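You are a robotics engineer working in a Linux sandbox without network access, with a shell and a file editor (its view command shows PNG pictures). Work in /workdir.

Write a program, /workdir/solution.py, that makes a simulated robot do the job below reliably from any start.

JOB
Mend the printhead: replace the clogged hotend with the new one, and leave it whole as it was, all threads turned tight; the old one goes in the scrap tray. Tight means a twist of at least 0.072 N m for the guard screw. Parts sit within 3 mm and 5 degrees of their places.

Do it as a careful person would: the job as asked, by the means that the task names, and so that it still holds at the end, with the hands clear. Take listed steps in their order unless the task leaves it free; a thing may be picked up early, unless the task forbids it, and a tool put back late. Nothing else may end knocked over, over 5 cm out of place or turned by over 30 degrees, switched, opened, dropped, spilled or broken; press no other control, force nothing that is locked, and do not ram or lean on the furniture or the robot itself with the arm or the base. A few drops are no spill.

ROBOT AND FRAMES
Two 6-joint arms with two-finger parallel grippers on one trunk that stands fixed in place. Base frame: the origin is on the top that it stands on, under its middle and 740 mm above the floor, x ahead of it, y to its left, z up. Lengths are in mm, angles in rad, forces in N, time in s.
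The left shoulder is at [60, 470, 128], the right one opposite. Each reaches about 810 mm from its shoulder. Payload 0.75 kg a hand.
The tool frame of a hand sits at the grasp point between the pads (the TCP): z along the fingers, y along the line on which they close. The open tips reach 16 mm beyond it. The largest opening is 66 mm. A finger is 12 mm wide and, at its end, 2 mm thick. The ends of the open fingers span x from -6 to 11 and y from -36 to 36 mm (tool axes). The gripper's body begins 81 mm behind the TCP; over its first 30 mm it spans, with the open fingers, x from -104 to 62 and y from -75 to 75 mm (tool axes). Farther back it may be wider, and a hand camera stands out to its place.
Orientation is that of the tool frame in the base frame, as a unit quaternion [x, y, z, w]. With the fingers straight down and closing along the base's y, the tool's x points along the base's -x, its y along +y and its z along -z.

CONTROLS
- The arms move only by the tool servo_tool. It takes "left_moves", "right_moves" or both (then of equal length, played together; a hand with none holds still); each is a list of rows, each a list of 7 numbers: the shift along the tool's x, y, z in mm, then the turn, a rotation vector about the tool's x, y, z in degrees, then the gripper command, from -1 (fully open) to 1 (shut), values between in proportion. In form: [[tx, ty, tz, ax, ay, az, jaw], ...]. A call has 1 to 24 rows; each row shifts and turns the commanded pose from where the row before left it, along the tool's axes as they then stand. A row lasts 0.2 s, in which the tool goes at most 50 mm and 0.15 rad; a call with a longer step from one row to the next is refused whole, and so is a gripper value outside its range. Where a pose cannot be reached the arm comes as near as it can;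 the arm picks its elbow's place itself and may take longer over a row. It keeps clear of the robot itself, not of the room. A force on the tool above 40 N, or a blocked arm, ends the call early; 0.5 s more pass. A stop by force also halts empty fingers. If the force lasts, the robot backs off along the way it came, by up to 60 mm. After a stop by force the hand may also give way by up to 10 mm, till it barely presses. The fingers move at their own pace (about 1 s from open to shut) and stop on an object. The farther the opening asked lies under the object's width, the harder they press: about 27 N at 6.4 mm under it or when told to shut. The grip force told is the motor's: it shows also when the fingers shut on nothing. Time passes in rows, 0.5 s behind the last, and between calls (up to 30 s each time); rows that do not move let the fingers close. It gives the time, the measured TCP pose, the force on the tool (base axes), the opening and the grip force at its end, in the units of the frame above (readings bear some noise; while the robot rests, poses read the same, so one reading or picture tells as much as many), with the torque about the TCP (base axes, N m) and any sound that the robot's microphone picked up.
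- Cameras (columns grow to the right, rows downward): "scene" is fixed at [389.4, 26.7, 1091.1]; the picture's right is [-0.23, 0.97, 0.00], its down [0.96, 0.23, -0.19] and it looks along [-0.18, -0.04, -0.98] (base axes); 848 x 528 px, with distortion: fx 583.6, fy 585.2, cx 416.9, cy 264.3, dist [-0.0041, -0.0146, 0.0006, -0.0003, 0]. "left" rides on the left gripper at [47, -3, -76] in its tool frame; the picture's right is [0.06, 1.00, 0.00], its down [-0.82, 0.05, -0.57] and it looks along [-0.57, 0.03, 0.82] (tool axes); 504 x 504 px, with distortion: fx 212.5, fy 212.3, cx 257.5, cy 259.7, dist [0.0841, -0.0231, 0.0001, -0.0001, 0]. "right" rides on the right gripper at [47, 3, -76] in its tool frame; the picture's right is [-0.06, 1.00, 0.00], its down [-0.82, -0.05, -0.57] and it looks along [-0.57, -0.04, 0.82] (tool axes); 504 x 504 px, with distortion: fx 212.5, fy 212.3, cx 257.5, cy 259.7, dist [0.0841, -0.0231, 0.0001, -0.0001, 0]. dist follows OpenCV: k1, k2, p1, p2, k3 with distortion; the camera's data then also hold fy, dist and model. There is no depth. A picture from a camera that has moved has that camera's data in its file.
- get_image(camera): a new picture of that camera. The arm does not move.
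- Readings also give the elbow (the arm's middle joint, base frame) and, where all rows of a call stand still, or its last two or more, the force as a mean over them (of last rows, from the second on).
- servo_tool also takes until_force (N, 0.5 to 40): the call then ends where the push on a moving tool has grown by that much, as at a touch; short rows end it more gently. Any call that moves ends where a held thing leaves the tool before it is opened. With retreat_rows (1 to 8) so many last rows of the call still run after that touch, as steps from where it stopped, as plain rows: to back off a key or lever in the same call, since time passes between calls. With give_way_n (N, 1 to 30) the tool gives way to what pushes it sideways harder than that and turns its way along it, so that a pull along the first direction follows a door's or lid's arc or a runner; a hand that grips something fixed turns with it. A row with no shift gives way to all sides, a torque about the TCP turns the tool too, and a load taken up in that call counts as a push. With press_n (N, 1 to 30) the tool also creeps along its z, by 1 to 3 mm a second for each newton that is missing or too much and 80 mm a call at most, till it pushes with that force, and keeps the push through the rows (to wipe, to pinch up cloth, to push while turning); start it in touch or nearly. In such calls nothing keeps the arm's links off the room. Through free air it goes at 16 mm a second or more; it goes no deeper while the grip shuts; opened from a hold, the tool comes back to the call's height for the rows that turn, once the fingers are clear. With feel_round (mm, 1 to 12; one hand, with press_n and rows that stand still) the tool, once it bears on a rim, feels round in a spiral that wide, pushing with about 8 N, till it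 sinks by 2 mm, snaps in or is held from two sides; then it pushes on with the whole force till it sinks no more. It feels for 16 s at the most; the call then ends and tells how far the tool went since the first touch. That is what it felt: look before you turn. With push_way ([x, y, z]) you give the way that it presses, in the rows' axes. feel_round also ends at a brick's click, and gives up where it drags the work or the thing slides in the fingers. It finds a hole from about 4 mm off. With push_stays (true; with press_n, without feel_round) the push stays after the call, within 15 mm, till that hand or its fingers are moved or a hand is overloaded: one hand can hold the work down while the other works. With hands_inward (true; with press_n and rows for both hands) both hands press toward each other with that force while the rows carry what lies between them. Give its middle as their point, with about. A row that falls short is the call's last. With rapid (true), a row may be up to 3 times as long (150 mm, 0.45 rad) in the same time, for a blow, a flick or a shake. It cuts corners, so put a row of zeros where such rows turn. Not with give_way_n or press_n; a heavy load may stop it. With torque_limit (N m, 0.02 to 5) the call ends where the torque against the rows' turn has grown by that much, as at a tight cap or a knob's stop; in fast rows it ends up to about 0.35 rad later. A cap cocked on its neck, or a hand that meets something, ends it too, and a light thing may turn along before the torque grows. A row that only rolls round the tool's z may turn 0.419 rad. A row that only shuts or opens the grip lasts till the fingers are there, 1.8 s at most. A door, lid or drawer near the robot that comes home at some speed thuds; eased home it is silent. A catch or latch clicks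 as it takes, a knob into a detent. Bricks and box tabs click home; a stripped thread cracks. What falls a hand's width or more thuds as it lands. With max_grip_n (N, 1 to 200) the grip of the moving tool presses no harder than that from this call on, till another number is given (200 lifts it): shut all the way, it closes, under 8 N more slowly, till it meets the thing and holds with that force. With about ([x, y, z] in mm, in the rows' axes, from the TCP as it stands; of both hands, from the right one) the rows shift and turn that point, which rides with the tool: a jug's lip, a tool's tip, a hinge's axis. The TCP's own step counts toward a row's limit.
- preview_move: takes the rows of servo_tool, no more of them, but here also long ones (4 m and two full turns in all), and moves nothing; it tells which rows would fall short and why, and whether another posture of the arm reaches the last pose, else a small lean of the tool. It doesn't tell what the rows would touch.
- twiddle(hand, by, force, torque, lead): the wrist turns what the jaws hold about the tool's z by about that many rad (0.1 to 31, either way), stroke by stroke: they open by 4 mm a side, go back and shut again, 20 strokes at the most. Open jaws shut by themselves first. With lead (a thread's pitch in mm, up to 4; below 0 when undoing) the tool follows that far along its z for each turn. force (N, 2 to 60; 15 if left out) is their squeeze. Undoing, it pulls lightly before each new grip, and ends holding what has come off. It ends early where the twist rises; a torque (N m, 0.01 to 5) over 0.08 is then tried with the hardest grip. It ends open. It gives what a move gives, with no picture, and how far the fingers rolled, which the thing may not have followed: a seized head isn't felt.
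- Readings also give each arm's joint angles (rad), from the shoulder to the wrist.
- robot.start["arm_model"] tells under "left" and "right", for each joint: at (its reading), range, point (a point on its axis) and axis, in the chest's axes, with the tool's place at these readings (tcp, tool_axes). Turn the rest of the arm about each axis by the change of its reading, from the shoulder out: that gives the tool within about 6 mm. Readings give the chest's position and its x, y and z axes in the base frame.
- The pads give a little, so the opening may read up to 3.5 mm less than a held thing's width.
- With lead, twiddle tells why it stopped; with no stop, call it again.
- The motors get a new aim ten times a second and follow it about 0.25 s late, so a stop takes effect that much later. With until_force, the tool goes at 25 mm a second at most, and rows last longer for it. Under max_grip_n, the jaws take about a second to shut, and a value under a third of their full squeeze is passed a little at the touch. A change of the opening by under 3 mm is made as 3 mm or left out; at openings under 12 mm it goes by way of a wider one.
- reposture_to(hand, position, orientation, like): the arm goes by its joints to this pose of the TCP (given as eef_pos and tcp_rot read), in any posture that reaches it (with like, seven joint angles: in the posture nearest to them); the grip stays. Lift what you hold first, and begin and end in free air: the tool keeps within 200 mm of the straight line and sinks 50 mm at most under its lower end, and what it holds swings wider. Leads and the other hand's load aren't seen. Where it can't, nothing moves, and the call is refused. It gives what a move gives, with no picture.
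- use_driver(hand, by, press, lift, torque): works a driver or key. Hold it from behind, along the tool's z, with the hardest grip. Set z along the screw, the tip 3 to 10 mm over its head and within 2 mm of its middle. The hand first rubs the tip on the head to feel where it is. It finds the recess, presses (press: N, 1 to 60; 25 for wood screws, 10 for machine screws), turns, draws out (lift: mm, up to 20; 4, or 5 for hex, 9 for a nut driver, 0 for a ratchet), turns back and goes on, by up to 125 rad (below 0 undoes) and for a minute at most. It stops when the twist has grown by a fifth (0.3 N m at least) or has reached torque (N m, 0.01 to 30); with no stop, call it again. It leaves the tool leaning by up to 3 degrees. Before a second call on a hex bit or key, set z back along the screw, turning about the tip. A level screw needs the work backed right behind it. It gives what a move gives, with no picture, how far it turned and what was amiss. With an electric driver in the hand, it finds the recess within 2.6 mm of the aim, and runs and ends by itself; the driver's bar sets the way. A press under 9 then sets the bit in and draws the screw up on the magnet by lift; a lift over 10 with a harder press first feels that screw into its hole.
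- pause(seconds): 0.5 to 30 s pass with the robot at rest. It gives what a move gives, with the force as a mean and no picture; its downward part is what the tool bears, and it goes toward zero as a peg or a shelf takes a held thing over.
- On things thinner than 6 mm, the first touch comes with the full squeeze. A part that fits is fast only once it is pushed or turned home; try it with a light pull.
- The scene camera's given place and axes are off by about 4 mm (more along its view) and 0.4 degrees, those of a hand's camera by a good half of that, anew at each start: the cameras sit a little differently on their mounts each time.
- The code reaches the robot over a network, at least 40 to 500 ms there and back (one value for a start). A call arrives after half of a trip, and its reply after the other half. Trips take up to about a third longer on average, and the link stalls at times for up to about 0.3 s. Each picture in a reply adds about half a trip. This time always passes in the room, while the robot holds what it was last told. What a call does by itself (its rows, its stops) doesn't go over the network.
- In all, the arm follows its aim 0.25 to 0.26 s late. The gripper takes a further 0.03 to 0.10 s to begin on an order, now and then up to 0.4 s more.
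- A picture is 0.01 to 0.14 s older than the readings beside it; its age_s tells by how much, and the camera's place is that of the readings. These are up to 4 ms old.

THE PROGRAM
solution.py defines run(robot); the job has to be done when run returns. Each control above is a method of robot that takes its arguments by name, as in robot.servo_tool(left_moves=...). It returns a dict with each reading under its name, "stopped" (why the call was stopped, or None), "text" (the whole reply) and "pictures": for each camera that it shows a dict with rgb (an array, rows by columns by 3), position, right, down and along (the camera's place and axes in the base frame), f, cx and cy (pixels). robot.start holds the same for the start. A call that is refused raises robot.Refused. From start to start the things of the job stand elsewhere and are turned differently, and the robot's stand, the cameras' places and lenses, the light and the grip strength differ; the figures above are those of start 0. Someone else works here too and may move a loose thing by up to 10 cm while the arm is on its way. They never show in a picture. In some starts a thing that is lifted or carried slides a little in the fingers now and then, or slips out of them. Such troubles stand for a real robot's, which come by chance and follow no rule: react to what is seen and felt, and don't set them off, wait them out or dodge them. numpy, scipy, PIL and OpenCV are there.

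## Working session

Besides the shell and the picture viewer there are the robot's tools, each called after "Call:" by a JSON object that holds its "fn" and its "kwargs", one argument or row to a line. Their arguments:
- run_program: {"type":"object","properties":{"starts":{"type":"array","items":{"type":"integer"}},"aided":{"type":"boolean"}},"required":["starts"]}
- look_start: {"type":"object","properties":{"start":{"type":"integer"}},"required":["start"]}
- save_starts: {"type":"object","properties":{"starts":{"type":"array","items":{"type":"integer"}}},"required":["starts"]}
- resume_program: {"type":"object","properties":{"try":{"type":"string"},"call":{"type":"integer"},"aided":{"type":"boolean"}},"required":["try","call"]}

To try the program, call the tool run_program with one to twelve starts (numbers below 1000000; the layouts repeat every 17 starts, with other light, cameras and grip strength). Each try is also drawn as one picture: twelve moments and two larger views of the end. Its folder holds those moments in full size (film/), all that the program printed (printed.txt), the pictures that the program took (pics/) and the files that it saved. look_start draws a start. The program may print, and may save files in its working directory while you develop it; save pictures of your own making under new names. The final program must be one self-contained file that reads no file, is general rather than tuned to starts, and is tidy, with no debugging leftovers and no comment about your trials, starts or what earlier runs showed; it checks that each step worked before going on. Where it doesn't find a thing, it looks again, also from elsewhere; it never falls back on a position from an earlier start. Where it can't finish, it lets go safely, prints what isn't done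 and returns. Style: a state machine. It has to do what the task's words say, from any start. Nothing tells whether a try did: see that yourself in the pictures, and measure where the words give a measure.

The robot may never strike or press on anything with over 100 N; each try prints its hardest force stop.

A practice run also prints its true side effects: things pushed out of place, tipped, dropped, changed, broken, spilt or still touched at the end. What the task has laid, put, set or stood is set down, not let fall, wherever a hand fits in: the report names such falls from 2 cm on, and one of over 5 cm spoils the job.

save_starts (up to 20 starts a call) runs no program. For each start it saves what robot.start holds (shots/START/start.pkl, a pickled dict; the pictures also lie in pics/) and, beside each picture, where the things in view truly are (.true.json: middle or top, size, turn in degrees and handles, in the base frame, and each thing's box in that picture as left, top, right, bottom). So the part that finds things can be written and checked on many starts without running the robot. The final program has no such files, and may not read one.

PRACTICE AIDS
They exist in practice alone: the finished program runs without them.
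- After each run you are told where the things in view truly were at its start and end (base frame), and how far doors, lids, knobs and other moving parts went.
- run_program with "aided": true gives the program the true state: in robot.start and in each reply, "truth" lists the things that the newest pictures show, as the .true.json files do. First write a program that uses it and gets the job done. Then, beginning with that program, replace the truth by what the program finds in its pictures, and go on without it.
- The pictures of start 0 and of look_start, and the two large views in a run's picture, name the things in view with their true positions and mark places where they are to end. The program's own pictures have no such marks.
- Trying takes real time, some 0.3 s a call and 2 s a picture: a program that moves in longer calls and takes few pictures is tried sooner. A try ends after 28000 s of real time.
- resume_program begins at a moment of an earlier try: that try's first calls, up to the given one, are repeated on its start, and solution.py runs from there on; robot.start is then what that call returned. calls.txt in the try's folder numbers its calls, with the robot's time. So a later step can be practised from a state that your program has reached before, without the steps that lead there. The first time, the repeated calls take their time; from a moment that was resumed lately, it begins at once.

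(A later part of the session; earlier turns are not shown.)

```bash
cd /workdir; cat src/50_bench.py
```

```text
# --------------------------------------------------------------------------- the bench: what is where

MARGIN = 22.0
ON_TABLE = (3, 3, 1.5, 0.01, 0.01, 0.05)
SPOTTED = (8, 8, 2, 0.01, 0.01, 0.12)
IN_HAND = (1.5, 1.5, 1.5, 0.03, 0.03, 0.03)


def apart(these, those):
    """The least gap between two sets of balls."""
    return (np.linalg.norm(these[:, None, :3] - those[:, :3], axis=2) - these[:, 3:] - those[:, 3]).min()


class Thing:
    """A thing, where it is (in the base frame, or on a hand or another thing) and how well that is known."""

    def __init__(self, name, shape, rest=0.0):
        self.name, self.shape, self.rest = name, shape, rest
        self.on = self.place = None
        self.grip_play = np.ones(6)
        self.loosen(ON_TABLE)

    @property
    def pose(self):
        return self.place if self.on is None else self.on.pose @ self.place

    @property
    def middle(self):
        return apply(self.pose, self.shape.mark)

    @property
    def vague(self):
        """Whether the thing has not been seen from close by where it now is."""
        return self.place is None or self.doubt[0, 0] > 5 ** 2

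    def put(self, frame, on=None, doubt=ON_TABLE):
        self.on, self.place = on, frame if on is None else inverse(on.pose) @ frame
        self.loosen(doubt)

    def loosen(self, doubt):
        self.doubt = np.diag(np.square(doubt, dtype=float))

    def rides(self, *carriers):
        return self in carriers or self.on in carriers or (isinstance(self.on, Thing) and self.on.rides(*carriers))


class Room:
    """A map, made from pictures, of how far each spot lies from anything but bare table."""

    CORNER, STEP = np.array([-200.0, -480.0]), 4.0

    def __init__(self, pictures):
        xs, ys = (np.arange(low, high, self.STEP) for low, high in zip(self.CORNER, (500, 480)))
        cells = grid(xs, ys, [0.0]).reshape(len(xs), len(ys), 3)
        central = (np.abs(cells[..., 0] - 120) < 170) & (np.abs(cells[..., 1]) < 350)
        bare = np.zeros(central.shape, bool)
        for picture in pictures:
            shown = picture.shows(cells) & (apply(inverse(picture.camera), cells)[..., 2] > 30)
            colour = sample(picture.log, picture.pixels(cells)) @ np.transpose([PALE, GREEN, BRIGHT])
            off = np.abs(colour - np.median(colour[shown & central], axis=0))
            bare |= shown & (off < (0.17, 0.07, 0.6)).all(2)
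        self.map = cv2.distanceTransform(np.uint8(np.pad(bare[1:-1, 1:-1], 1)), cv2.DIST_L2, 5) * self.STEP

    def __call__(self, points):
        return sample(self.map, ((points[:, :2] - self.CORNER) / self.STEP)[:, ::-1])


class Route:
    """Plans an arm's way between two sets of joint angles. gap(q) tells how much room there is at each."""

    def __init__(self, arm, start, goal, gap):
        self.arm, self.start, self.goal, self.gap = arm, start, goal, gap
        self.ends = [(arm.forward(q), gap(q)) for q in (start, goal)]

    def steps(self, a, b):
        way = norm(self.arm.forward(a)[:3, 3] - self.arm.forward(b)[:3, 3])
        count = int(max(way / 28, np.abs(b - a)[:5].max() / 0.09, abs(b - a)[5] / 0.12)) + 1
        return list(np.linspace(a, b, count + 1)[1:]) if np.abs(b - a).max() > 1e-4 else []

    def clear(self, q, margin):
        """Whether there is that margin at q; near the ends of the way, about as much as there will do."""
        place = self.arm.forward(q)[:3, 3]
        return self.gap(q) > min(margin, *(gap + margin / 90 * norm(place - tool[:3, 3]) for tool, gap in self.ends)) - 3

    def raised(self, tool, height, inward):
        """Joint angles for a tool pose lifted to a height, and drawn toward the shoulder as far as it needs."""
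        pull = unit(np.r_[self.arm.shoulder[:2] - tool[:2, 3], 0])
        places = (shift(*(pull * way + Z * (height - tool[2, 3]))) @ tool for way in range(inward, inward + 200, 20))
        return self.arm.joints(next(filter(self.arm.reaches, places), tool))

    def over_the_top(self, margin):
        """The straight way, or the lowest one that goes up, across and down."""
        top = max(tool[2, 3] for tool, _ in self.ends)
        for rise, inward in ((None, 0), (0, 0), (30, 0), (70, 0), (30, 90), (130, 0), (130, 90), (200, 0), (200, 120)):
            corners = [self.raised(tool, top + rise, inward) for tool, _ in self.ends if rise is not None]
            stops = [self.start, *corners, self.goal]
            path = [q for a, b in zip(stops, stops[1:]) for q in self.steps(a, b)] or [self.goal]
            if all(self.clear(q, margin) for q in path):
                return path

    def roundabout(self, margin):
        """A way found by growing clear ways from both ends till two meet. The hand tilts little more than at the ends."""
        arm, dice, trees = self.arm, np.random.default_rng(0), ([[self.start]], [[self.goal]])
        most_tilt = max(tilt_of(tool) for tool, _ in self.ends) + 0.3

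        def fit(q):
            return arm.reaches(arm.forward(q)) and tilt_of(arm.forward(q)) < most_tilt and self.clear(q, margin)

        def nearest(tree, q):
            return min(tree, key=lambda way: norm((way[-1] - q) * (1, 1, 1, 0.4, 0.4, 0.2)))

        for turn in range(400):
            aim = self.start + (self.goal - self.start) * dice.random() + dice.normal(size=6) * (0.3, 0.4, 0.4, 0.1, 0.3, 0.2)
            way = nearest(trees[turn % 2], aim)
            grown = list(itertools.takewhile(fit, self.steps(way[-1], aim)))
            if grown:
                way = way + grown + grown[-1:]
                trees[turn % 2].append(way)
                other = nearest(trees[1 - turn % 2], way[-1])
                link = self.steps(way[-1], other[-1])
                if all(map(fit, link)):
                    return (way + link + other[::-1])[::1 - 2 * (turn % 2)]

    def plan(self):
        """A list of joint angles that leads from the start to the goal, or None."""
        ways = (find(margin) for margin in (MARGIN, 9) for find in (self.over_the_top, self.roundabout))
        return next(filter(None, ways), None)


class Bench:
    """Keeps track of the things, looks for them, and leads the arms among them."""

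    def __init__(self, robot, arms, nest, things):
        self.robot, self.arms, self.nest, self.all = robot, arms, nest, things
        self.scene_change = np.eye(4)

    @property
    def things(self):
        return [thing for thing in self.all if thing.place is not None]

    # ---- looking

    def scene_picture(self):
        picture = Picture(self.robot.get_image(camera="scene")["pictures"]["scene"])
        picture.camera = self.scene_change @ picture.camera
        return picture

    def observe(self, arm, *subjects, picture=None, hand=(1.2, 0.006)):
        """Fits the subjects, what they carry and, if the printhead is near, the hand's pose to a picture of the hand.

        Gives for each thing the share of its outline that was where the fit has it.
        """
        picture = picture or arm.picture()
        tool, to_camera = arm.pose, inverse(picture.camera)
        near_nest = norm(picture.camera[:3, 3] - self.nest.middle) < 340 and picture.shows(self.nest.pose[None, :3, 3])[0]
        drawn = [thing for thing in self.things if thing.rides(*subjects, *[self.nest] * int(near_nest))
                 and (thing.shape is not SCREW or thing in subjects)]
        roots = {arm: np.diag(np.repeat(hand, 3))} if near_nest else {}
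        roots.update({thing: np.linalg.cholesky(thing.doubt + np.diag([0.08] * 3 + [0.001] * 3) ** 2)
                      for thing in drawn if thing is not self.nest})
        slots = {item: slice(6 * k, 6 * k + 6) for k, item in enumerate(roots)}
        hands = {other: other.pose for other in self.arms}

        def change(item, x):
            return from_twist(roots[item] @ x[slots[item]]) if item in roots else np.eye(4)

        def pose_at(item, x):
            if isinstance(item, Arm):
                return hands[item] @ change(item, x)
            own = item.place @ about(item.shape.mark, change(item, x))
            return own if item.on is None else pose_at(item.on, x) @ own

        def scene(x):
            view = inverse(pose_at(arm, x) @ arm.mount)
            return [(thing.shape, view @ pose_at(thing, x)) for thing in drawn]

        start = np.zeros(6 * len(roots))
        for item, root in roots.items():
            shape, frame = (PRINTHEAD, self.nest.pose) if item is arm else (item.shape, item.pose)
            width = np.linalg.norm(root * np.array([1, 1, 1, 50, 50, 50])[:, None], 2)
            if width > 2.0:
                view = inverse(pose_at(arm, start) @ arm.mount)

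                def frame_at(x):
                    if item is arm:
                        return inverse(tool @ from_twist(root @ x) @ arm.mount) @ frame
                    return view @ frame @ about(shape.mark, from_twist(root @ x))

                start[slots[item]] = scatter(picture, shape, frame_at, width)
        blockers = [(thing.shape, to_camera @ thing.pose) for thing in self.things if thing not in drawn]
        fit = Fit(picture, scene, np.ones(len(start)), (7, 5, 3, 2, 1.5), start, blockers)
        shares = {thing: fit.hits[k] / max(fit.shown[k], 8) for k, thing in enumerate(drawn)}
        if near_nest and shares[self.nest] > 0.45 and fit.hits[drawn.index(self.nest)] > 20:
            arm.sighted(pose_at(arm, fit.x), roots[arm] @ fit.covariance[:6, :6] @ roots[arm].T)
        for thing in drawn:
            if thing in roots and shares[thing] > 0.45:
                thing.place = thing.place @ about(thing.shape.mark, change(thing, fit.x))
                thing.doubt = roots[thing] @ fit.covariance[slots[thing], slots[thing]] @ roots[thing].T
        return shares

    def spot(self, thing, pictures, span=None, shape=None):
        """Searches pictures for a thing on the table, everywhere or within span of its last place.

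        A thing that was seen from close by and is still there keeps its pose.
        """
        region = {} if span is None else {"middle": thing.middle[:2], "span": (span, span)}
        blockers = [(MAST, np.eye(4))] + [(other.shape, other.pose) for other in self.things if not other.rides(thing)]
        found = []
        for picture in pictures:
            found += search(picture, shape or thing.shape, thing.rest, blockers=blockers, **region)
            if any(sure > 0.62 for sure, _ in found):
                break

        def merit(pair):
            return pair[0] - (0 if thing.place is None else 0.03 * abs(wrap(yaw_of(pair[1]) - yaw_of(thing.pose))))

        found = [pair for pair in found if pair[0] > 0.48]
        if found:
            frame = level(max(found, key=merit)[1], thing.rest)
            if thing.vague or norm(apply(frame, thing.shape.mark) - thing.middle) > 25:
                thing.put(frame, doubt=SPOTTED)
        return bool(found)

    def lookouts(self):
        """Pictures from the scene camera, then from the free hands at one lookout after the other."""
        yield self.scene_picture()
        for radius, turn in ((230, 0), (330, 0.45), (330, -0.4), (230, 0.9)):
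            for arm in self.arms:
                if not self.load(arm) and self.travel(arm, self.perch(arm, radius, turn), must=False):
                    yield arm.picture()

    def find(self, thing, **options):
        if not self.spot(thing, self.lookouts(), **options):
            raise Trouble(f"the {thing.name} is not to be seen")

    def sight(self, arm, thing, least=0.5):
        """Brings a thing on the table up to date from where the hand is. Tells whether it was about where it should be."""
        picture, before, known = arm.picture(), thing.pose, not thing.vague

        def way():
            return norm(thing.middle - apply(before, thing.shape.mark))

        share = self.observe(arm, thing, picture=picture)[thing]
        if share < 0.7:
            seen = thing.place, thing.doubt
            thing.loosen(SPOTTED)
            found = self.spot(thing, [picture], 140)
            unmoved = found and known and way() < 12
            if found and not unmoved and self.observe(arm, thing, picture=picture)[thing] > max(share + 0.1, 0.55):
                return False
            thing.place, thing.doubt = seen
            if share < (0.3 if unmoved else least):
                thing.loosen(SPOTTED)
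                raise Trouble(f"the {thing.name} is not where it was")
        return way() < 8 and abs(wrap(yaw_of(thing.pose) - yaw_of(before))) < 0.12

    def visit(self, thing, **options):
        """Has a close look at a thing on the table, with the nearer of the free hands that get there."""
        for arm in sorted(self.arms, key=lambda arm: norm(arm.shoulder - thing.middle)):
            views = ([arm.facing(thing.middle, turn, tilt, distance)]
                     for distance in (180, 230, 290) for tilt in (10, 30) for turn in (0, 40, -40))
            poses = None if self.load(arm) else self.choose(arm, views, 35, 15, ignore=[arm.other])
            if poses and self.travel(arm, poses[0], FULL_OPENING, must=False):
                return self.sight(arm, thing, **options)

    # ---- moving among the things

    def load(self, arm):
        return [thing for thing in self.things if thing.rides(arm)]

    def carried(self, arm):
        """Points all over what a hand holds, in the tool's frame."""
        into = inverse(arm.pose)
        return np.vstack([np.zeros((0, 3))] + [apply(into @ thing.pose, thing.shape.points) for thing in self.load(arm)])

    def bulk(self, arm, q, opening=None, carried=None):
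        """What a hand holds, the hand and its forearm at joint angles q, as balls."""
        carried = self.carried(arm) if carried is None else carried
        return np.vstack([np.c_[apply(arm.forward(q), carried), np.full(len(carried), 1.0)], arm.balls(q, opening)])

    def clearance(self, arm, ignore=(), opening=None, table=True, laden=True):
        """A function that gives, for joint angles, the least gap between the arm with its load and all else."""
        carried = self.carried(arm) if laden else np.zeros((0, 3))
        obstacles = [(MAST, np.eye(4))] + [(thing.shape, inverse(thing.pose)) for thing in self.things
                                           if not thing.rides(arm, *ignore)]
        other = arm.other
        other_q = other.joints(other.pose)
        others = np.vstack([other.trunk_balls(other_q)] + [other.balls(other_q)] * (other not in ignore))

        def gap(q):
            balls = self.bulk(arm, q, opening, carried)
            gaps = [(shape.distance(apply(into, balls[:, :3])) - balls[:, 3]).min() for shape, into in obstacles]
            low = balls if table else balls[balls[:, 3] > 20]
            return min(*gaps, apart(balls, others), apart(balls[:-7], arm.trunk_balls(q)), (low[:, 2] - low[:, 3]).min())

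        return gap

    def choose(self, arm, options, good=MARGIN, least=4.0, **settings):
        """Of lists of poses, the first that the arm reaches with a good gap, or else the one with the best gap."""
        gap, best = self.clearance(arm, **settings), (least, None)
        for poses in options:
            if all(arm.reaches(tool) for tool in poses):
                room = min(gap(arm.joints(tool)) for tool in poses)
                if room >= good:
                    return poses
                if room > best[0]:
                    best = room, poses
        return best[1]

    def perch(self, arm, radius=230, turn=0.0):
        """A pose high over the arm's own side of the table, from which its camera overlooks the middle."""
        heading = arm.heading((200, 0)) - turn * np.sign(arm.heading((200, 0)))
        return leaning((*(arm.shoulder[:2] + radius * np.array([np.cos(heading), np.sin(heading)])), 330), heading, 0)

    def travel(self, arm, target, opening=None, must=True, meet=False):
        """Takes the hand to a true pose by a way that keeps clear of everything.

        Unless the two are to meet, the other hand first goes to its perch if it is in the way.
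        """
        other = arm.other
        start, goal = arm.joints(arm.pose), arm.joints(target)
        if not meet and other.pose[2, 3] < 320:
            theirs = self.bulk(other, other.joints(other.pose))
            if min(apart(self.bulk(arm, q), theirs) for q in np.linspace(start, goal, 6)[1:]) < MARGIN / 2:
                self.travel(other, self.perch(other), meet=True)
        gap = self.clearance(arm, opening=max(arm.opening, opening or 0))
        path = arm.reaches(target) and (must or gap(goal) >= 10) and Route(arm, start, goal, gap).plan()
        if not path:
            if must:
                raise Trouble(f"the {arm.side} hand has no clear way")
            return False
        offsets = np.linspace(arm.joints(arm.read) - start, arm.joints(arm.reading_for(target)) - goal, len(path) + 1)[1:]
        arm.follow(np.array(path) + offsets, opening)
        return True
```

```bash
cd /workdir; sed -n 1,480p src/60_job.py
```

```text
# --------------------------------------------------------------------------- the job

STEPS = ("survey", "calibrate", "unscrew", "guard_off", "duct_off", "clamp_off", "old_out", "scrap", "fetch_new", "new_in",
         "clamp_on", "duct_on", "guard_on", "tighten", "finish")
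PAD = shift(-3.8, 0, 0)
NECK, SKIRT = (POST_X, 0, 35), (-29, 0, 52)
BLOCK_TOP, DRIVER_REST, DRIVER_WIDTH, DRIVER_WEIGHT = 70.0, 6.0, 41.3, 4.5
SEATED = (0.4, 0.4, 0.4, 0.005, 0.005, 0.008)
ASKEW = (4, 4, 4, 0.1, 0.1, 0.1)
JOLTED = (0.8, 0.8, 0.15, 0.002, 0.002, 0.015)
FAINT = 0.25
SHY = (-2.5, 0)
HEAD_GLEAM = ((0.35, 0.5), (0.4, 0.15))
RETRY_OFFSETS = ((0, 0), (0, 0), (0.6, 0), (-0.6, 0), (0, 0.7), (0, -0.7), (1.2, 0), (-1.2, 0))


class Part(Thing):
    """A part of the printhead, and how it is handled.

    foot is its lowest height when seated, pinch where the fingertips take it, width what the jaws then read,
    meets how far above its seat it first touches what guides it, guided from where on it finds its seat by itself,
    and catch where it may catch on the posts.
    """

    def __init__(self, name, shape, foot, pinch, yaw, width, opening, meets, guided, catch=0, leans=(0,)):
        super().__init__(name, shape, -foot)
        self.width, self.opening, self.meets, self.guided, self.catch = width, opening, meets, guided, catch
        self.lift = 66 - foot + 4 * (shape is GUARD)
        self.grasps = [about(pinch, spin(Y, lean * DEG)) @ downward(pinch, (yaw + turn) * DEG) @ shift(0, 0, -TIP) @ PAD
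                       for lean in leans for turn in (0, 180)]


class Screw(Thing):
    def __init__(self, name, side):
        super().__init__(name, SCREW)
        self.seat, self.state, self.height = shift(POST_X, side * POST_Y), "unknown", 0.0

    def stands(self, height, state):
        """Notes how far the screw stands above its tight place in the guard."""
        self.place, self.height, self.state = self.seat @ shift(0, 0, height), height, state
        self.loosen((0.4, 0.4, 0.6, 0.005, 0.005, 0.008))


class Job:
    """The state machine. Each state does one step, checks it, and names the next state."""

    def __init__(self, robot):
        self.robot = robot
        self.arms = [Arm(robot, "left"), Arm(robot, "right")]
        self.near, self.far = self.arms
        self.near.other, self.far.other = self.far, self.near
        self.nest, self.carriage = Thing("printhead", NEST), Thing("carriage", CARRIAGE)
        self.guard = Part("fan guard", GUARD, 50, (-26, 0, 51), 90, 51, 66, 7, 1.5)
        self.duct = Part("fan duct", DUCT, 10, (-29, 0, 44.4), 90, 44.9, 54, 14, 11, catch=1)
        self.clamp = Part("neck clamp", CLAMP, 29.3, (-7, 0, 35), 90, 12.7, 30, 22, 19, catch=5)
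        self.old = Part("clogged hotend", OLD_HOTEND, 12, (-31, 0, 19), 180, 20.8, 38, 7, 4, leans=(-8, 15, -25, 38, -38))
        self.new = Part("new hotend", NEW_HOTEND, 12, (-31, 0, 19), 180, 20.8, 38, 7, 4, leans=(-8, 15, -25, 38, -38))
        self.fan = Thing("small fan", FAN)
        self.screws = [Screw("left guard screw", 1), Screw("right guard screw", -1)]
        self.driver, self.block = Thing("electric driver", DRIVER, DRIVER_REST), Thing("tool block", BLOCK)
        self.tray, self.leaflet = Thing("scrap tray", TRAY), Thing("leaflet", LEAFLET)
        self.driver.width = DRIVER_WIDTH
        self.new.grip_play[3] = 0.1
        self.bench = Bench(robot, self.arms, self.nest, [
            self.nest, self.carriage, self.old, self.new, self.clamp, self.duct, self.fan, self.guard, *self.screws,
            self.driver, self.block, self.tray, self.leaflet])
        self.room = None
        self.bar = self.bar_as_found = self.driver_yaw = None

    def run(self, state="survey"):
        failures = dict.fromkeys(STEPS, 0)
        while state != "done":
            following = self.attempt(getattr(self, state))
            failures[state] += following is None or following != "done" and STEPS.index(following) <= STEPS.index(state)
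            if failures[state] > 5:
                return self.give_up(state)
            state = following or state
        print("Done: the new hotend is in, the guard screws are tight, and the clogged hotend lies in the scrap tray.")

    # ---- states

    def survey(self):
        """Lifts both hands, and finds the printhead and what stands in the way."""
        for arm in self.arms:
            arm.hold()
            self.rise(arm)
        self.bench.find(self.nest, shape=PRINTHEAD)
        self.carriage.put(self.nest.pose, self.nest, JOLTED)
        for part in (self.old, self.clamp, self.duct, self.guard):
            part.put(self.nest.pose, self.carriage, SEATED)
        self.fan.put(self.nest.pose, self.duct, SEATED)
        for screw in self.screws:
            screw.put(self.nest.pose @ screw.seat, self.guard, SEATED)
        self.near, self.far = sorted(self.arms, key=lambda arm: norm(arm.shoulder - self.nest.middle))
        pictures = [self.bench.scene_picture()] + [arm.picture() for arm in self.arms]
        for thing in (self.leaflet, self.block, self.driver, self.tray, self.new):
            self.bench.spot(thing, pictures)
        return "calibrate"

    def calibrate(self):
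        """Learns on the printhead what each arm's readings are off by, and then places all things anew."""
        guard = self.guard.middle
        self.near.stand_doubt = np.array([15, 15, 3, 0.003, 0.003, 0.02])
        self.learn_arm(self.near, [[self.near.facing(guard, turn + twist, tilt, distance + more) for more in (0, 40, 90) for twist in (0, -turn / 3)]
                                   for turn, tilt, distance in ((0, 0, 230), (85, 0, 160), (-85, 0, 160), (0, 25, 180))])
        change = self.near.anchor()
        self.bench.scene_change = change @ self.bench.scene_change
        for thing in self.bench.things:
            thing.place = change @ thing.place if thing.on is None else thing.place
        self.near.stand_doubt = self.far.stand_doubt
        self.bench.travel(self.near, self.bench.perch(self.near))
        guard = self.guard.middle
        self.learn_arm(self.far, [[self.far.facing(guard, turn, tilt, distance) for distance in (210, 250, 300, 360) for turn in turns]
                                  for tilt, turns in ((15, (0, 20, -20)), (38, (0, 15, -15)), (25, (35, -35, 20, -20)))])
        self.look_round()
        return "unscrew"

    def unscrew(self):
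        self.work_screws("loose")
        return "guard_off"

    def guard_off(self):
        if self.guard.on is self.carriage:
            self.map_room()
            self.take(self.near, self.guard)
            if not self.draw_off(self.guard):
                for screw in self.screws:
                    screw.state = "unknown"
                return "unscrew"
        self.park(self.guard, self.near)
        return "duct_off"

    def duct_off(self):
        self.remove(self.duct)
        self.park(self.duct, self.near)
        return "clamp_off"

    def clamp_off(self):
        self.remove(self.clamp)
        self.park(self.clamp, self.near)
        return "old_out"

    def old_out(self):
        if self.old.on is self.carriage:
            self.map_room()
        self.remove(self.old, self.old.grasps[:2])
        if self.old.on is self.near:
            self.hand_over(self.old, self.near, self.far, self.old.grasps)
        return "scrap"

    def scrap(self):
        """Sets the clogged hotend down in the tray, and sees that it lies there."""
        bench, far, old = self.bench, self.far, self.old
        if old.on in (self.carriage, self.near):
            return "old_out"
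        if old.on is None and not self.in_tray(old):
            if self.grasp_for(far, old, old.pose, old.grasps) is None:
                self.map_room()
                self.pick_up(self.near, old)
                return "old_out"
            bench.travel(self.near, bench.perch(self.near))
            self.pick_up(far, old)
        if old.on is far:
            self.lay(far, old, self.place_in_tray())
            self.tray.loosen(SPOTTED)
            old.loosen(SPOTTED)
        if self.tray.vague or old.vague:
            bench.visit(self.tray)
            bench.visit(old, least=FAINT)
        if not self.in_tray(old):
            raise Trouble("the clogged hotend does not lie in the tray")
        bench.travel(far, bench.perch(far))
        return "fetch_new"

    def fetch_new(self):
        """Sees to it that the new hotend lies where the near hand can take it the right way round."""
        new, wanted = self.new, self.new.grasps[:1]
        if new.on is None:
            self.bench.visit(new)
            if self.grasp_for(self.near, new, new.pose, wanted, least=9) is None:
                able = ((arm, new.grasps[:count]) for count, least in ((2, 9), (6, 9), (2, 2), (10, 2)) for arm in (self.near, self.far)
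                        if self.grasp_for(arm, new, new.pose, new.grasps[:count], least) is not None)
                self.map_room()
                arm, grasps = next(able, (self.far, new.grasps))
                self.pick_up(arm, new, grasps)
        if new.on in self.arms:
            holder = new.on
            self.hand_over(new, holder, self.near, wanted)
            self.bench.travel(holder, self.bench.perch(holder))
        return "new_in"

    def new_in(self):
        if self.new.on is None and self.grasp_for(self.near, self.new, self.new.pose, self.new.grasps[:1]) is None:
            return "fetch_new"
        self.install(self.new, self.new.grasps[:1])
        return "clamp_on"

    def clamp_on(self):
        self.install(self.clamp)
        return "duct_on"

    def duct_on(self):
        self.install(self.duct)
        return "guard_on"

    def guard_on(self):
        self.install(self.guard)
        self.inspect_guard()
        return "tighten"

    def tighten(self):
        self.work_screws("tight")
        return "finish"

    def finish(self):
        """Takes the hands clear, and has a last look at the printhead and the tray."""
        self.check_seated(self.guard)
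        self.look_round()
        self.scrap()
        for arm in self.arms:
            self.bench.travel(arm, self.bench.perch(arm), FULL_OPENING)
        return "done"

    # ---- getting one's bearings

    def rise(self, arm):
        """Lifts the hand out of whatever it is among, leaning the arm back where it is far out, and takes it to its perch."""
        path = [arm.joints(arm.read)]
        while arm.forward(path[-1])[2, 3] < 330:
            _, wrist, tool = arm.links(path[-1])
            far_out = norm((wrist - arm.shoulder)[:2]) > 260
            path.append(path[-1] - (0, 0.04, 0, 0, 0, 0) if far_out else arm.joints(shift(0, 0, 20) @ tool))
        arm.follow(path, FULL_OPENING)
        self.bench.travel(arm, self.bench.perch(arm), FULL_OPENING)

    def learn_arm(self, arm, views):
        """Looks at the printhead from one pose out of each list of views."""
        chosen = [poses[0] for poses in (self.bench.choose(arm, ([view] for view in options), good=45, least=20) for options in views) if poses]
        if not any(self.bench.travel(arm, view) and arm.calibrate_camera() for view in chosen):
            raise Trouble(f"the {arm.side} camera does not show its fingers")
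        for view in chosen:
            self.bench.travel(arm, view)
            doubt = ((14, 0.07), (6, 0.04), (3, 0.015))[min(len(arm.sightings), 2)]
            self.bench.observe(arm, hand=doubt)
        if len(arm.sightings) < 2:
            raise Trouble(f"the {arm.side} camera does not show the printhead")

    def look_round(self, fallen=()):
        """Takes the hands to their perches, and looks again for all that stands loose on the table.

        A part that has fallen over the printhead, and does not show beside it, is looked for on the carriage.
        """
        bench = self.bench
        perched = [arm for arm in (self.far, self.near)
                   if bench.travel(arm, bench.perch(arm), None if bench.load(arm) else FULL_OPENING, must=False)]
        pictures = [arm.picture() for arm in perched if not bench.load(arm)] + [bench.scene_picture()]
        if self.leaflet.place is None:
            bench.spot(self.leaflet, pictures)
        loose = [thing for thing in (self.block, self.driver, self.tray, self.guard, self.duct, self.clamp, self.new, self.old)
                 if thing.on is None]
        missing = [thing for thing in loose if not bench.spot(thing, pictures, None if thing.place is None else 150)]
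        for thing in loose:
            if thing in fallen and (np.abs(apply(inverse(self.nest.pose), thing.middle)[:2]) < (72, 55)).all():
                frame = level(thing.pose, 0) if thing is self.new and thing not in missing else self.carriage.pose
                thing.put(frame, self.carriage, SEATED if thing is self.old else ASKEW)
            elif thing in missing and thing.vague:
                bench.find(thing)

    def map_room(self):
        """Notes where the table is bare."""
        for arm in self.arms:
            self.bench.travel(arm, self.bench.perch(arm), FULL_OPENING)
        self.room = Room([arm.picture() for arm in self.arms] + [self.bench.scene_picture()])

    # ---- taking and laying parts

    def grasp_for(self, arm, part, frame, grasps, least=4):
        """The best of the grasps for a part that lies at frame, or None."""
        ignore = [part, arm.other] + [self.nest] * int(part.on is self.carriage)
        options = ([frame @ grasp, shift(0, 0, 45) @ frame @ grasp] for grasp in grasps)
        poses = self.bench.choose(arm, options, 16, least, ignore=ignore, opening=part.opening, table=False, laden=False)
        return poses and inverse(frame) @ poses[0]

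    def take(self, arm, part, grasps=None):
        """Shuts the fingers on a part, where it sits or lies."""
        bench, seated = self.bench, part.on is self.carriage
        opening = part.opening + 18 * (seated and part in (self.old, self.new))
        grasps = sorted(grasps or part.grasps, key=lambda grasp: (round(1 + grasp[2, 2], 3), abs(arm.joints(part.pose @ grasp)[5]) > 2.2))
        for _ in range(4):
            grasp = self.grasp_for(arm, part, part.pose, grasps)
            if grasp is None:
                raise Trouble(f"the {arm.side} hand cannot get at the {part.name}")
            bench.travel(arm, shift(0, 0, 45) @ part.pose @ grasp, opening)
            if not seated:
                part.doubt = part.doubt + np.diag(ON_TABLE) ** 2
            if seated and self.carriage_lifted(arm):
                self.seat_carriage()
            elif seated or bench.sight(arm, part):
                break
        else:
            raise Trouble(f"the {part.name} does not stay in one place")
        on_ground = 4 * (part is self.guard and not seated)
        for _ in range(3):
            arm.move(shift(0, 0, 17) @ part.pose @ grasp, 14)
            if not seated:
                part.loosen((1.5, 1.5, 1, 0.006, 0.006, 0.03))
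            if bench.observe(arm, part)[part] < 0.45 and not seated:
                raise Trouble(f"the {part.name} is gone from under the hand")
            if not seated:
                part.place[2, 3] = max(part.place[2, 3], part.rest - 1.5)
            arm.settle(shift(0, 0, on_ground) @ part.pose @ grasp, 1.2 if on_ground else 0.7, 5, (0, 0, TIP))
            if on_ground:
                arm.nudge(-2 * Z, -4 * Z)
            if abs(arm.grip(0) - part.width) < 2.5:
                return part.put(part.pose, arm, part.grip_play * IN_HAND)
            arm.grip(opening)
        if not seated:
            part.loosen(SPOTTED)
        raise Trouble(f"the fingers did not shut on the {part.name} as they should")

    def pick_up(self, arm, part, grasps=None):
        self.take(arm, part, grasps)
        arm.move(shift(0, 0, 35) @ arm.pose, 12)
        self.check_hold(arm, part)

    def check_hold(self, arm, thing):
        """Makes sure that a thing is still in the fingers, and sees how it lies there now."""
        if arm.opening < thing.width - 4:
            raise Trouble(f"the {thing.name} has slipped from the fingers")
        if thing is self.old:
            return
        picture, before, fits = arm.picture(), thing.place, []
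        for doubt in (IN_HAND, (5, 5, 5, 0.15, 0.15, 0.15)):
            thing.put(arm.pose @ before, arm, thing.grip_play * doubt)
            share = self.bench.observe(arm, thing, picture=picture)[thing]
            fits.append((share - 0.08 * len(fits), thing.place, thing.doubt))
            if share > 0.7:
                break
        _, thing.place, thing.doubt = max(fits, key=lambda fit: fit[0])

    def raised(self, part):
        """How far a part is above its seat, in line with the posts."""
        return apply(inverse(self.carriage.pose) @ part.pose, NECK)[2] - NECK[2]

    def carriage_lifted(self, arm, *subjects):
        """Tells, by a look, whether the carriage has come up out of its nest."""
        carriage = self.carriage
        carriage.place = level(carriage.place, 0)
        carriage.loosen((0.8, 0.8, 1.5, 0.025, 0.025, 0.015))
        self.bench.observe(arm, *subjects)
        if carriage.place[2, 3] > 1.5 or tilt_of(carriage.place) > 0.025:
            return True
        carriage.place = level(carriage.place, 0)
        carriage.loosen(JOLTED)
        return False

    def seat_carriage(self):
        """Takes the carriage by its motor, and draws it off the nest's rim so that it sinks back."""
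        arm, carriage = self.near, self.carriage
        grasps = [downward((56, 0, 31), yaw) @ shift(0, 0, -TIP) @ PAD for yaw in (0, np.pi)]
        poses = self.bench.choose(arm, ([shift(0, 0, up) @ carriage.pose @ grasp for up in (0, 45)] for grasp in grasps),
                                  ignore=[self.nest], opening=FULL_OPENING, table=False)
        if not poses:
            raise Trouble("the near hand cannot get at the motor")
        grasp = inverse(carriage.pose) @ poses[0]
        self.bench.travel(arm, poses[1], FULL_OPENING)
        if not self.carriage_lifted(arm):
            return
        arm.move(shift(0, 0, 17) @ carriage.pose @ grasp, 14)
        arm.settle(carriage.pose @ grasp, 1.0, 3)
        arm.grip(0)
        held = inverse(carriage.pose) @ arm.pose
        rounds = [shift(radius * np.cos(angle), radius * np.sin(angle), height) for radius, angle, height
                  in zip(np.linspace(4, 0, 17), np.arange(17) * np.pi / 4, np.linspace(7, 0, 17))]
        arm.follow([arm.joints(arm.reading_for(self.nest.pose @ step @ held)) for step in rounds], touch=True)
        arm.ease()
        arm.grip(FULL_OPENING)
        arm.move(shift(0, 0, 45) @ arm.pose, 12)
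        carriage.place = np.eye(4)

    def draw_off(self, part):
        """Lifts a part that the fingers hold off the carriage, swaying it where it catches. If it won't come, lets go."""
        arm, start = self.near, self.near.pose
        posts, axes = apply(self.carriage.pose, (POST_X, 0, 42)), self.carriage.pose[:3, :3]
        height = part.catch + 4.5

        def lag():
            return start[2, 3] + height - arm.pose[2, 3]

        def sway():
            heights = np.minimum(height + np.linspace(-lag(), lag(), 14), height)
            tilts = [3 * DEG * axes @ (np.sin(angle), np.cos(angle), 0) for angle in np.arange(14) * np.pi / 4]
            arm.follow([arm.joints(arm.reading_for(shift(0, 0, up) @ about(posts, pose(turn=tilt)) @ start))
                        for up, tilt in [*zip(heights, tilts), *[(height, 0 * Z)] * 2]], touch=True)

        while height < part.meets + 9:
            if not part.catch or height > part.catch + 5:
                arm.move(shift(0, 0, height) @ start, 2.5, touch=True)
            for _ in range(3):
                if part.catch and lag() > 2.3:
                    sway()
            if (lag() > 2.3 or height > part.meets + 4) and self.carriage_lifted(arm, part):
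                arm.move(shift(0, 0, 1) @ start, 3, touch=True)
                self.let_go(arm, part, self.carriage.pose, self.carriage)
                return False
            height += 2.5 if lag() > 2.3 else 4.5
        arm.move(shift(0, 0, part.lift) @ start, 8)
        self.check_hold(arm, part)
        return True

    def remove(self, part, grasps=None):
        """Takes a part off the carriage, with a fresh grip as often as it binds."""
        for _ in range(6):
            if part.on is not self.carriage:
                return
            self.take(self.near, part, grasps)
            self.draw_off(part)
        if part.on is self.carriage:
            raise Trouble(f"the {part.name} does not come off")

    def let_go(self, arm, part, frame, on=None):
        arm.ease()
        arm.grip(part.opening)
        part.put(frame, on, SEATED if on is self.carriage else ON_TABLE)
        arm.move(shift(0, 0, 45) @ arm.pose, 12)

    def lay(self, arm, part, frame):
        """Sets a part down at a level pose, feeling for the ground."""
        def aim(height):
            return shift(0, 0, height) @ frame @ inverse(part.place)

        self.bench.travel(arm, aim(45))
        self.check_hold(arm, part)
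        arm.move(aim(7), 13)
        for height in (-1, -3.5, -6):
            before = arm.pose[2, 3]
            arm.move(aim(height), 2.5, touch=True)
            if arm.pose[2, 3] - aim(height)[2, 3] > 1.8 or before - arm.pose[2, 3] < 0.7:
                break
        if arm.pose[2, 3] - aim(0)[2, 3] > 8:
            raise Trouble(f"something is in the way under the {part.name}")
        self.let_go(arm, part, level(part.pose, frame[2, 3]))

    def free_spot(self, arm, part, towards, yaws, suits=lambda frame: True):
        """A place on the bare table, as near to a point as may be, for the part that a hand holds."""
        fingers = np.array([(0, side * (part.opening / 2 + 8), TIP) for side in (1, -1)])
        footprint = np.vstack([part.shape.points, apply(inverse(part.place), fingers)])
        waiting = [thing.middle[:2] for thing in (self.new, self.old) if thing.on is None]
        cells = grid(np.arange(-150, 450, 15), np.arange(-420, 421, 15))
        cells = cells[self.room(cells) > 14]

        def options():
            for cell in cells[np.argsort(np.linalg.norm(cells - towards, axis=1))][:500]:
                for yaw in yaws:
                    frame = flat(*cell, yaw, part.rest) @ shift(-part.grasps[0][0, 3])
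                    points = apply(frame, footprint)
                    if self.room(points).min() > 13 and all(np.linalg.norm(points[:, :2] - other, axis=1).min() > 75 for other in waiting):
                        poses = [shift(0, 0, up) @ frame @ inverse(part.place) for up in (0, 50)]
                        if all(map(arm.reaches, poses)) and suits(frame):
                            yield poses

        poses = self.bench.choose(arm, options(), 26, 8, opening=part.opening, table=False)
        if not poses:
            raise Trouble(f"no room on the table for the {part.name}")
        return poses[0] @ part.place

    def park(self, part, arm):
        """Lays the part that a hand holds on the table, on that hand's side of the printhead."""
        if part.on is arm:
            side = unit(arm.shoulder[:2] - self.nest.middle[:2])
            yaws = yaw_of(self.nest.pose) + np.array([0, 45, -45, 90, -90]) * DEG
            self.lay(arm, part, self.free_spot(arm, part, apply(self.nest.pose, GUARD.mark)[:2] + 130 * side, yaws))
            self.bench.sight(arm, part)

    def hand_over(self, part, giver, taker, grasps):
        """Lays a hotend down where the taker can get at it by one of the grasps."""
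        def suits(frame):
            return self.grasp_for(taker, part, frame, grasps, least=14) is not None
```

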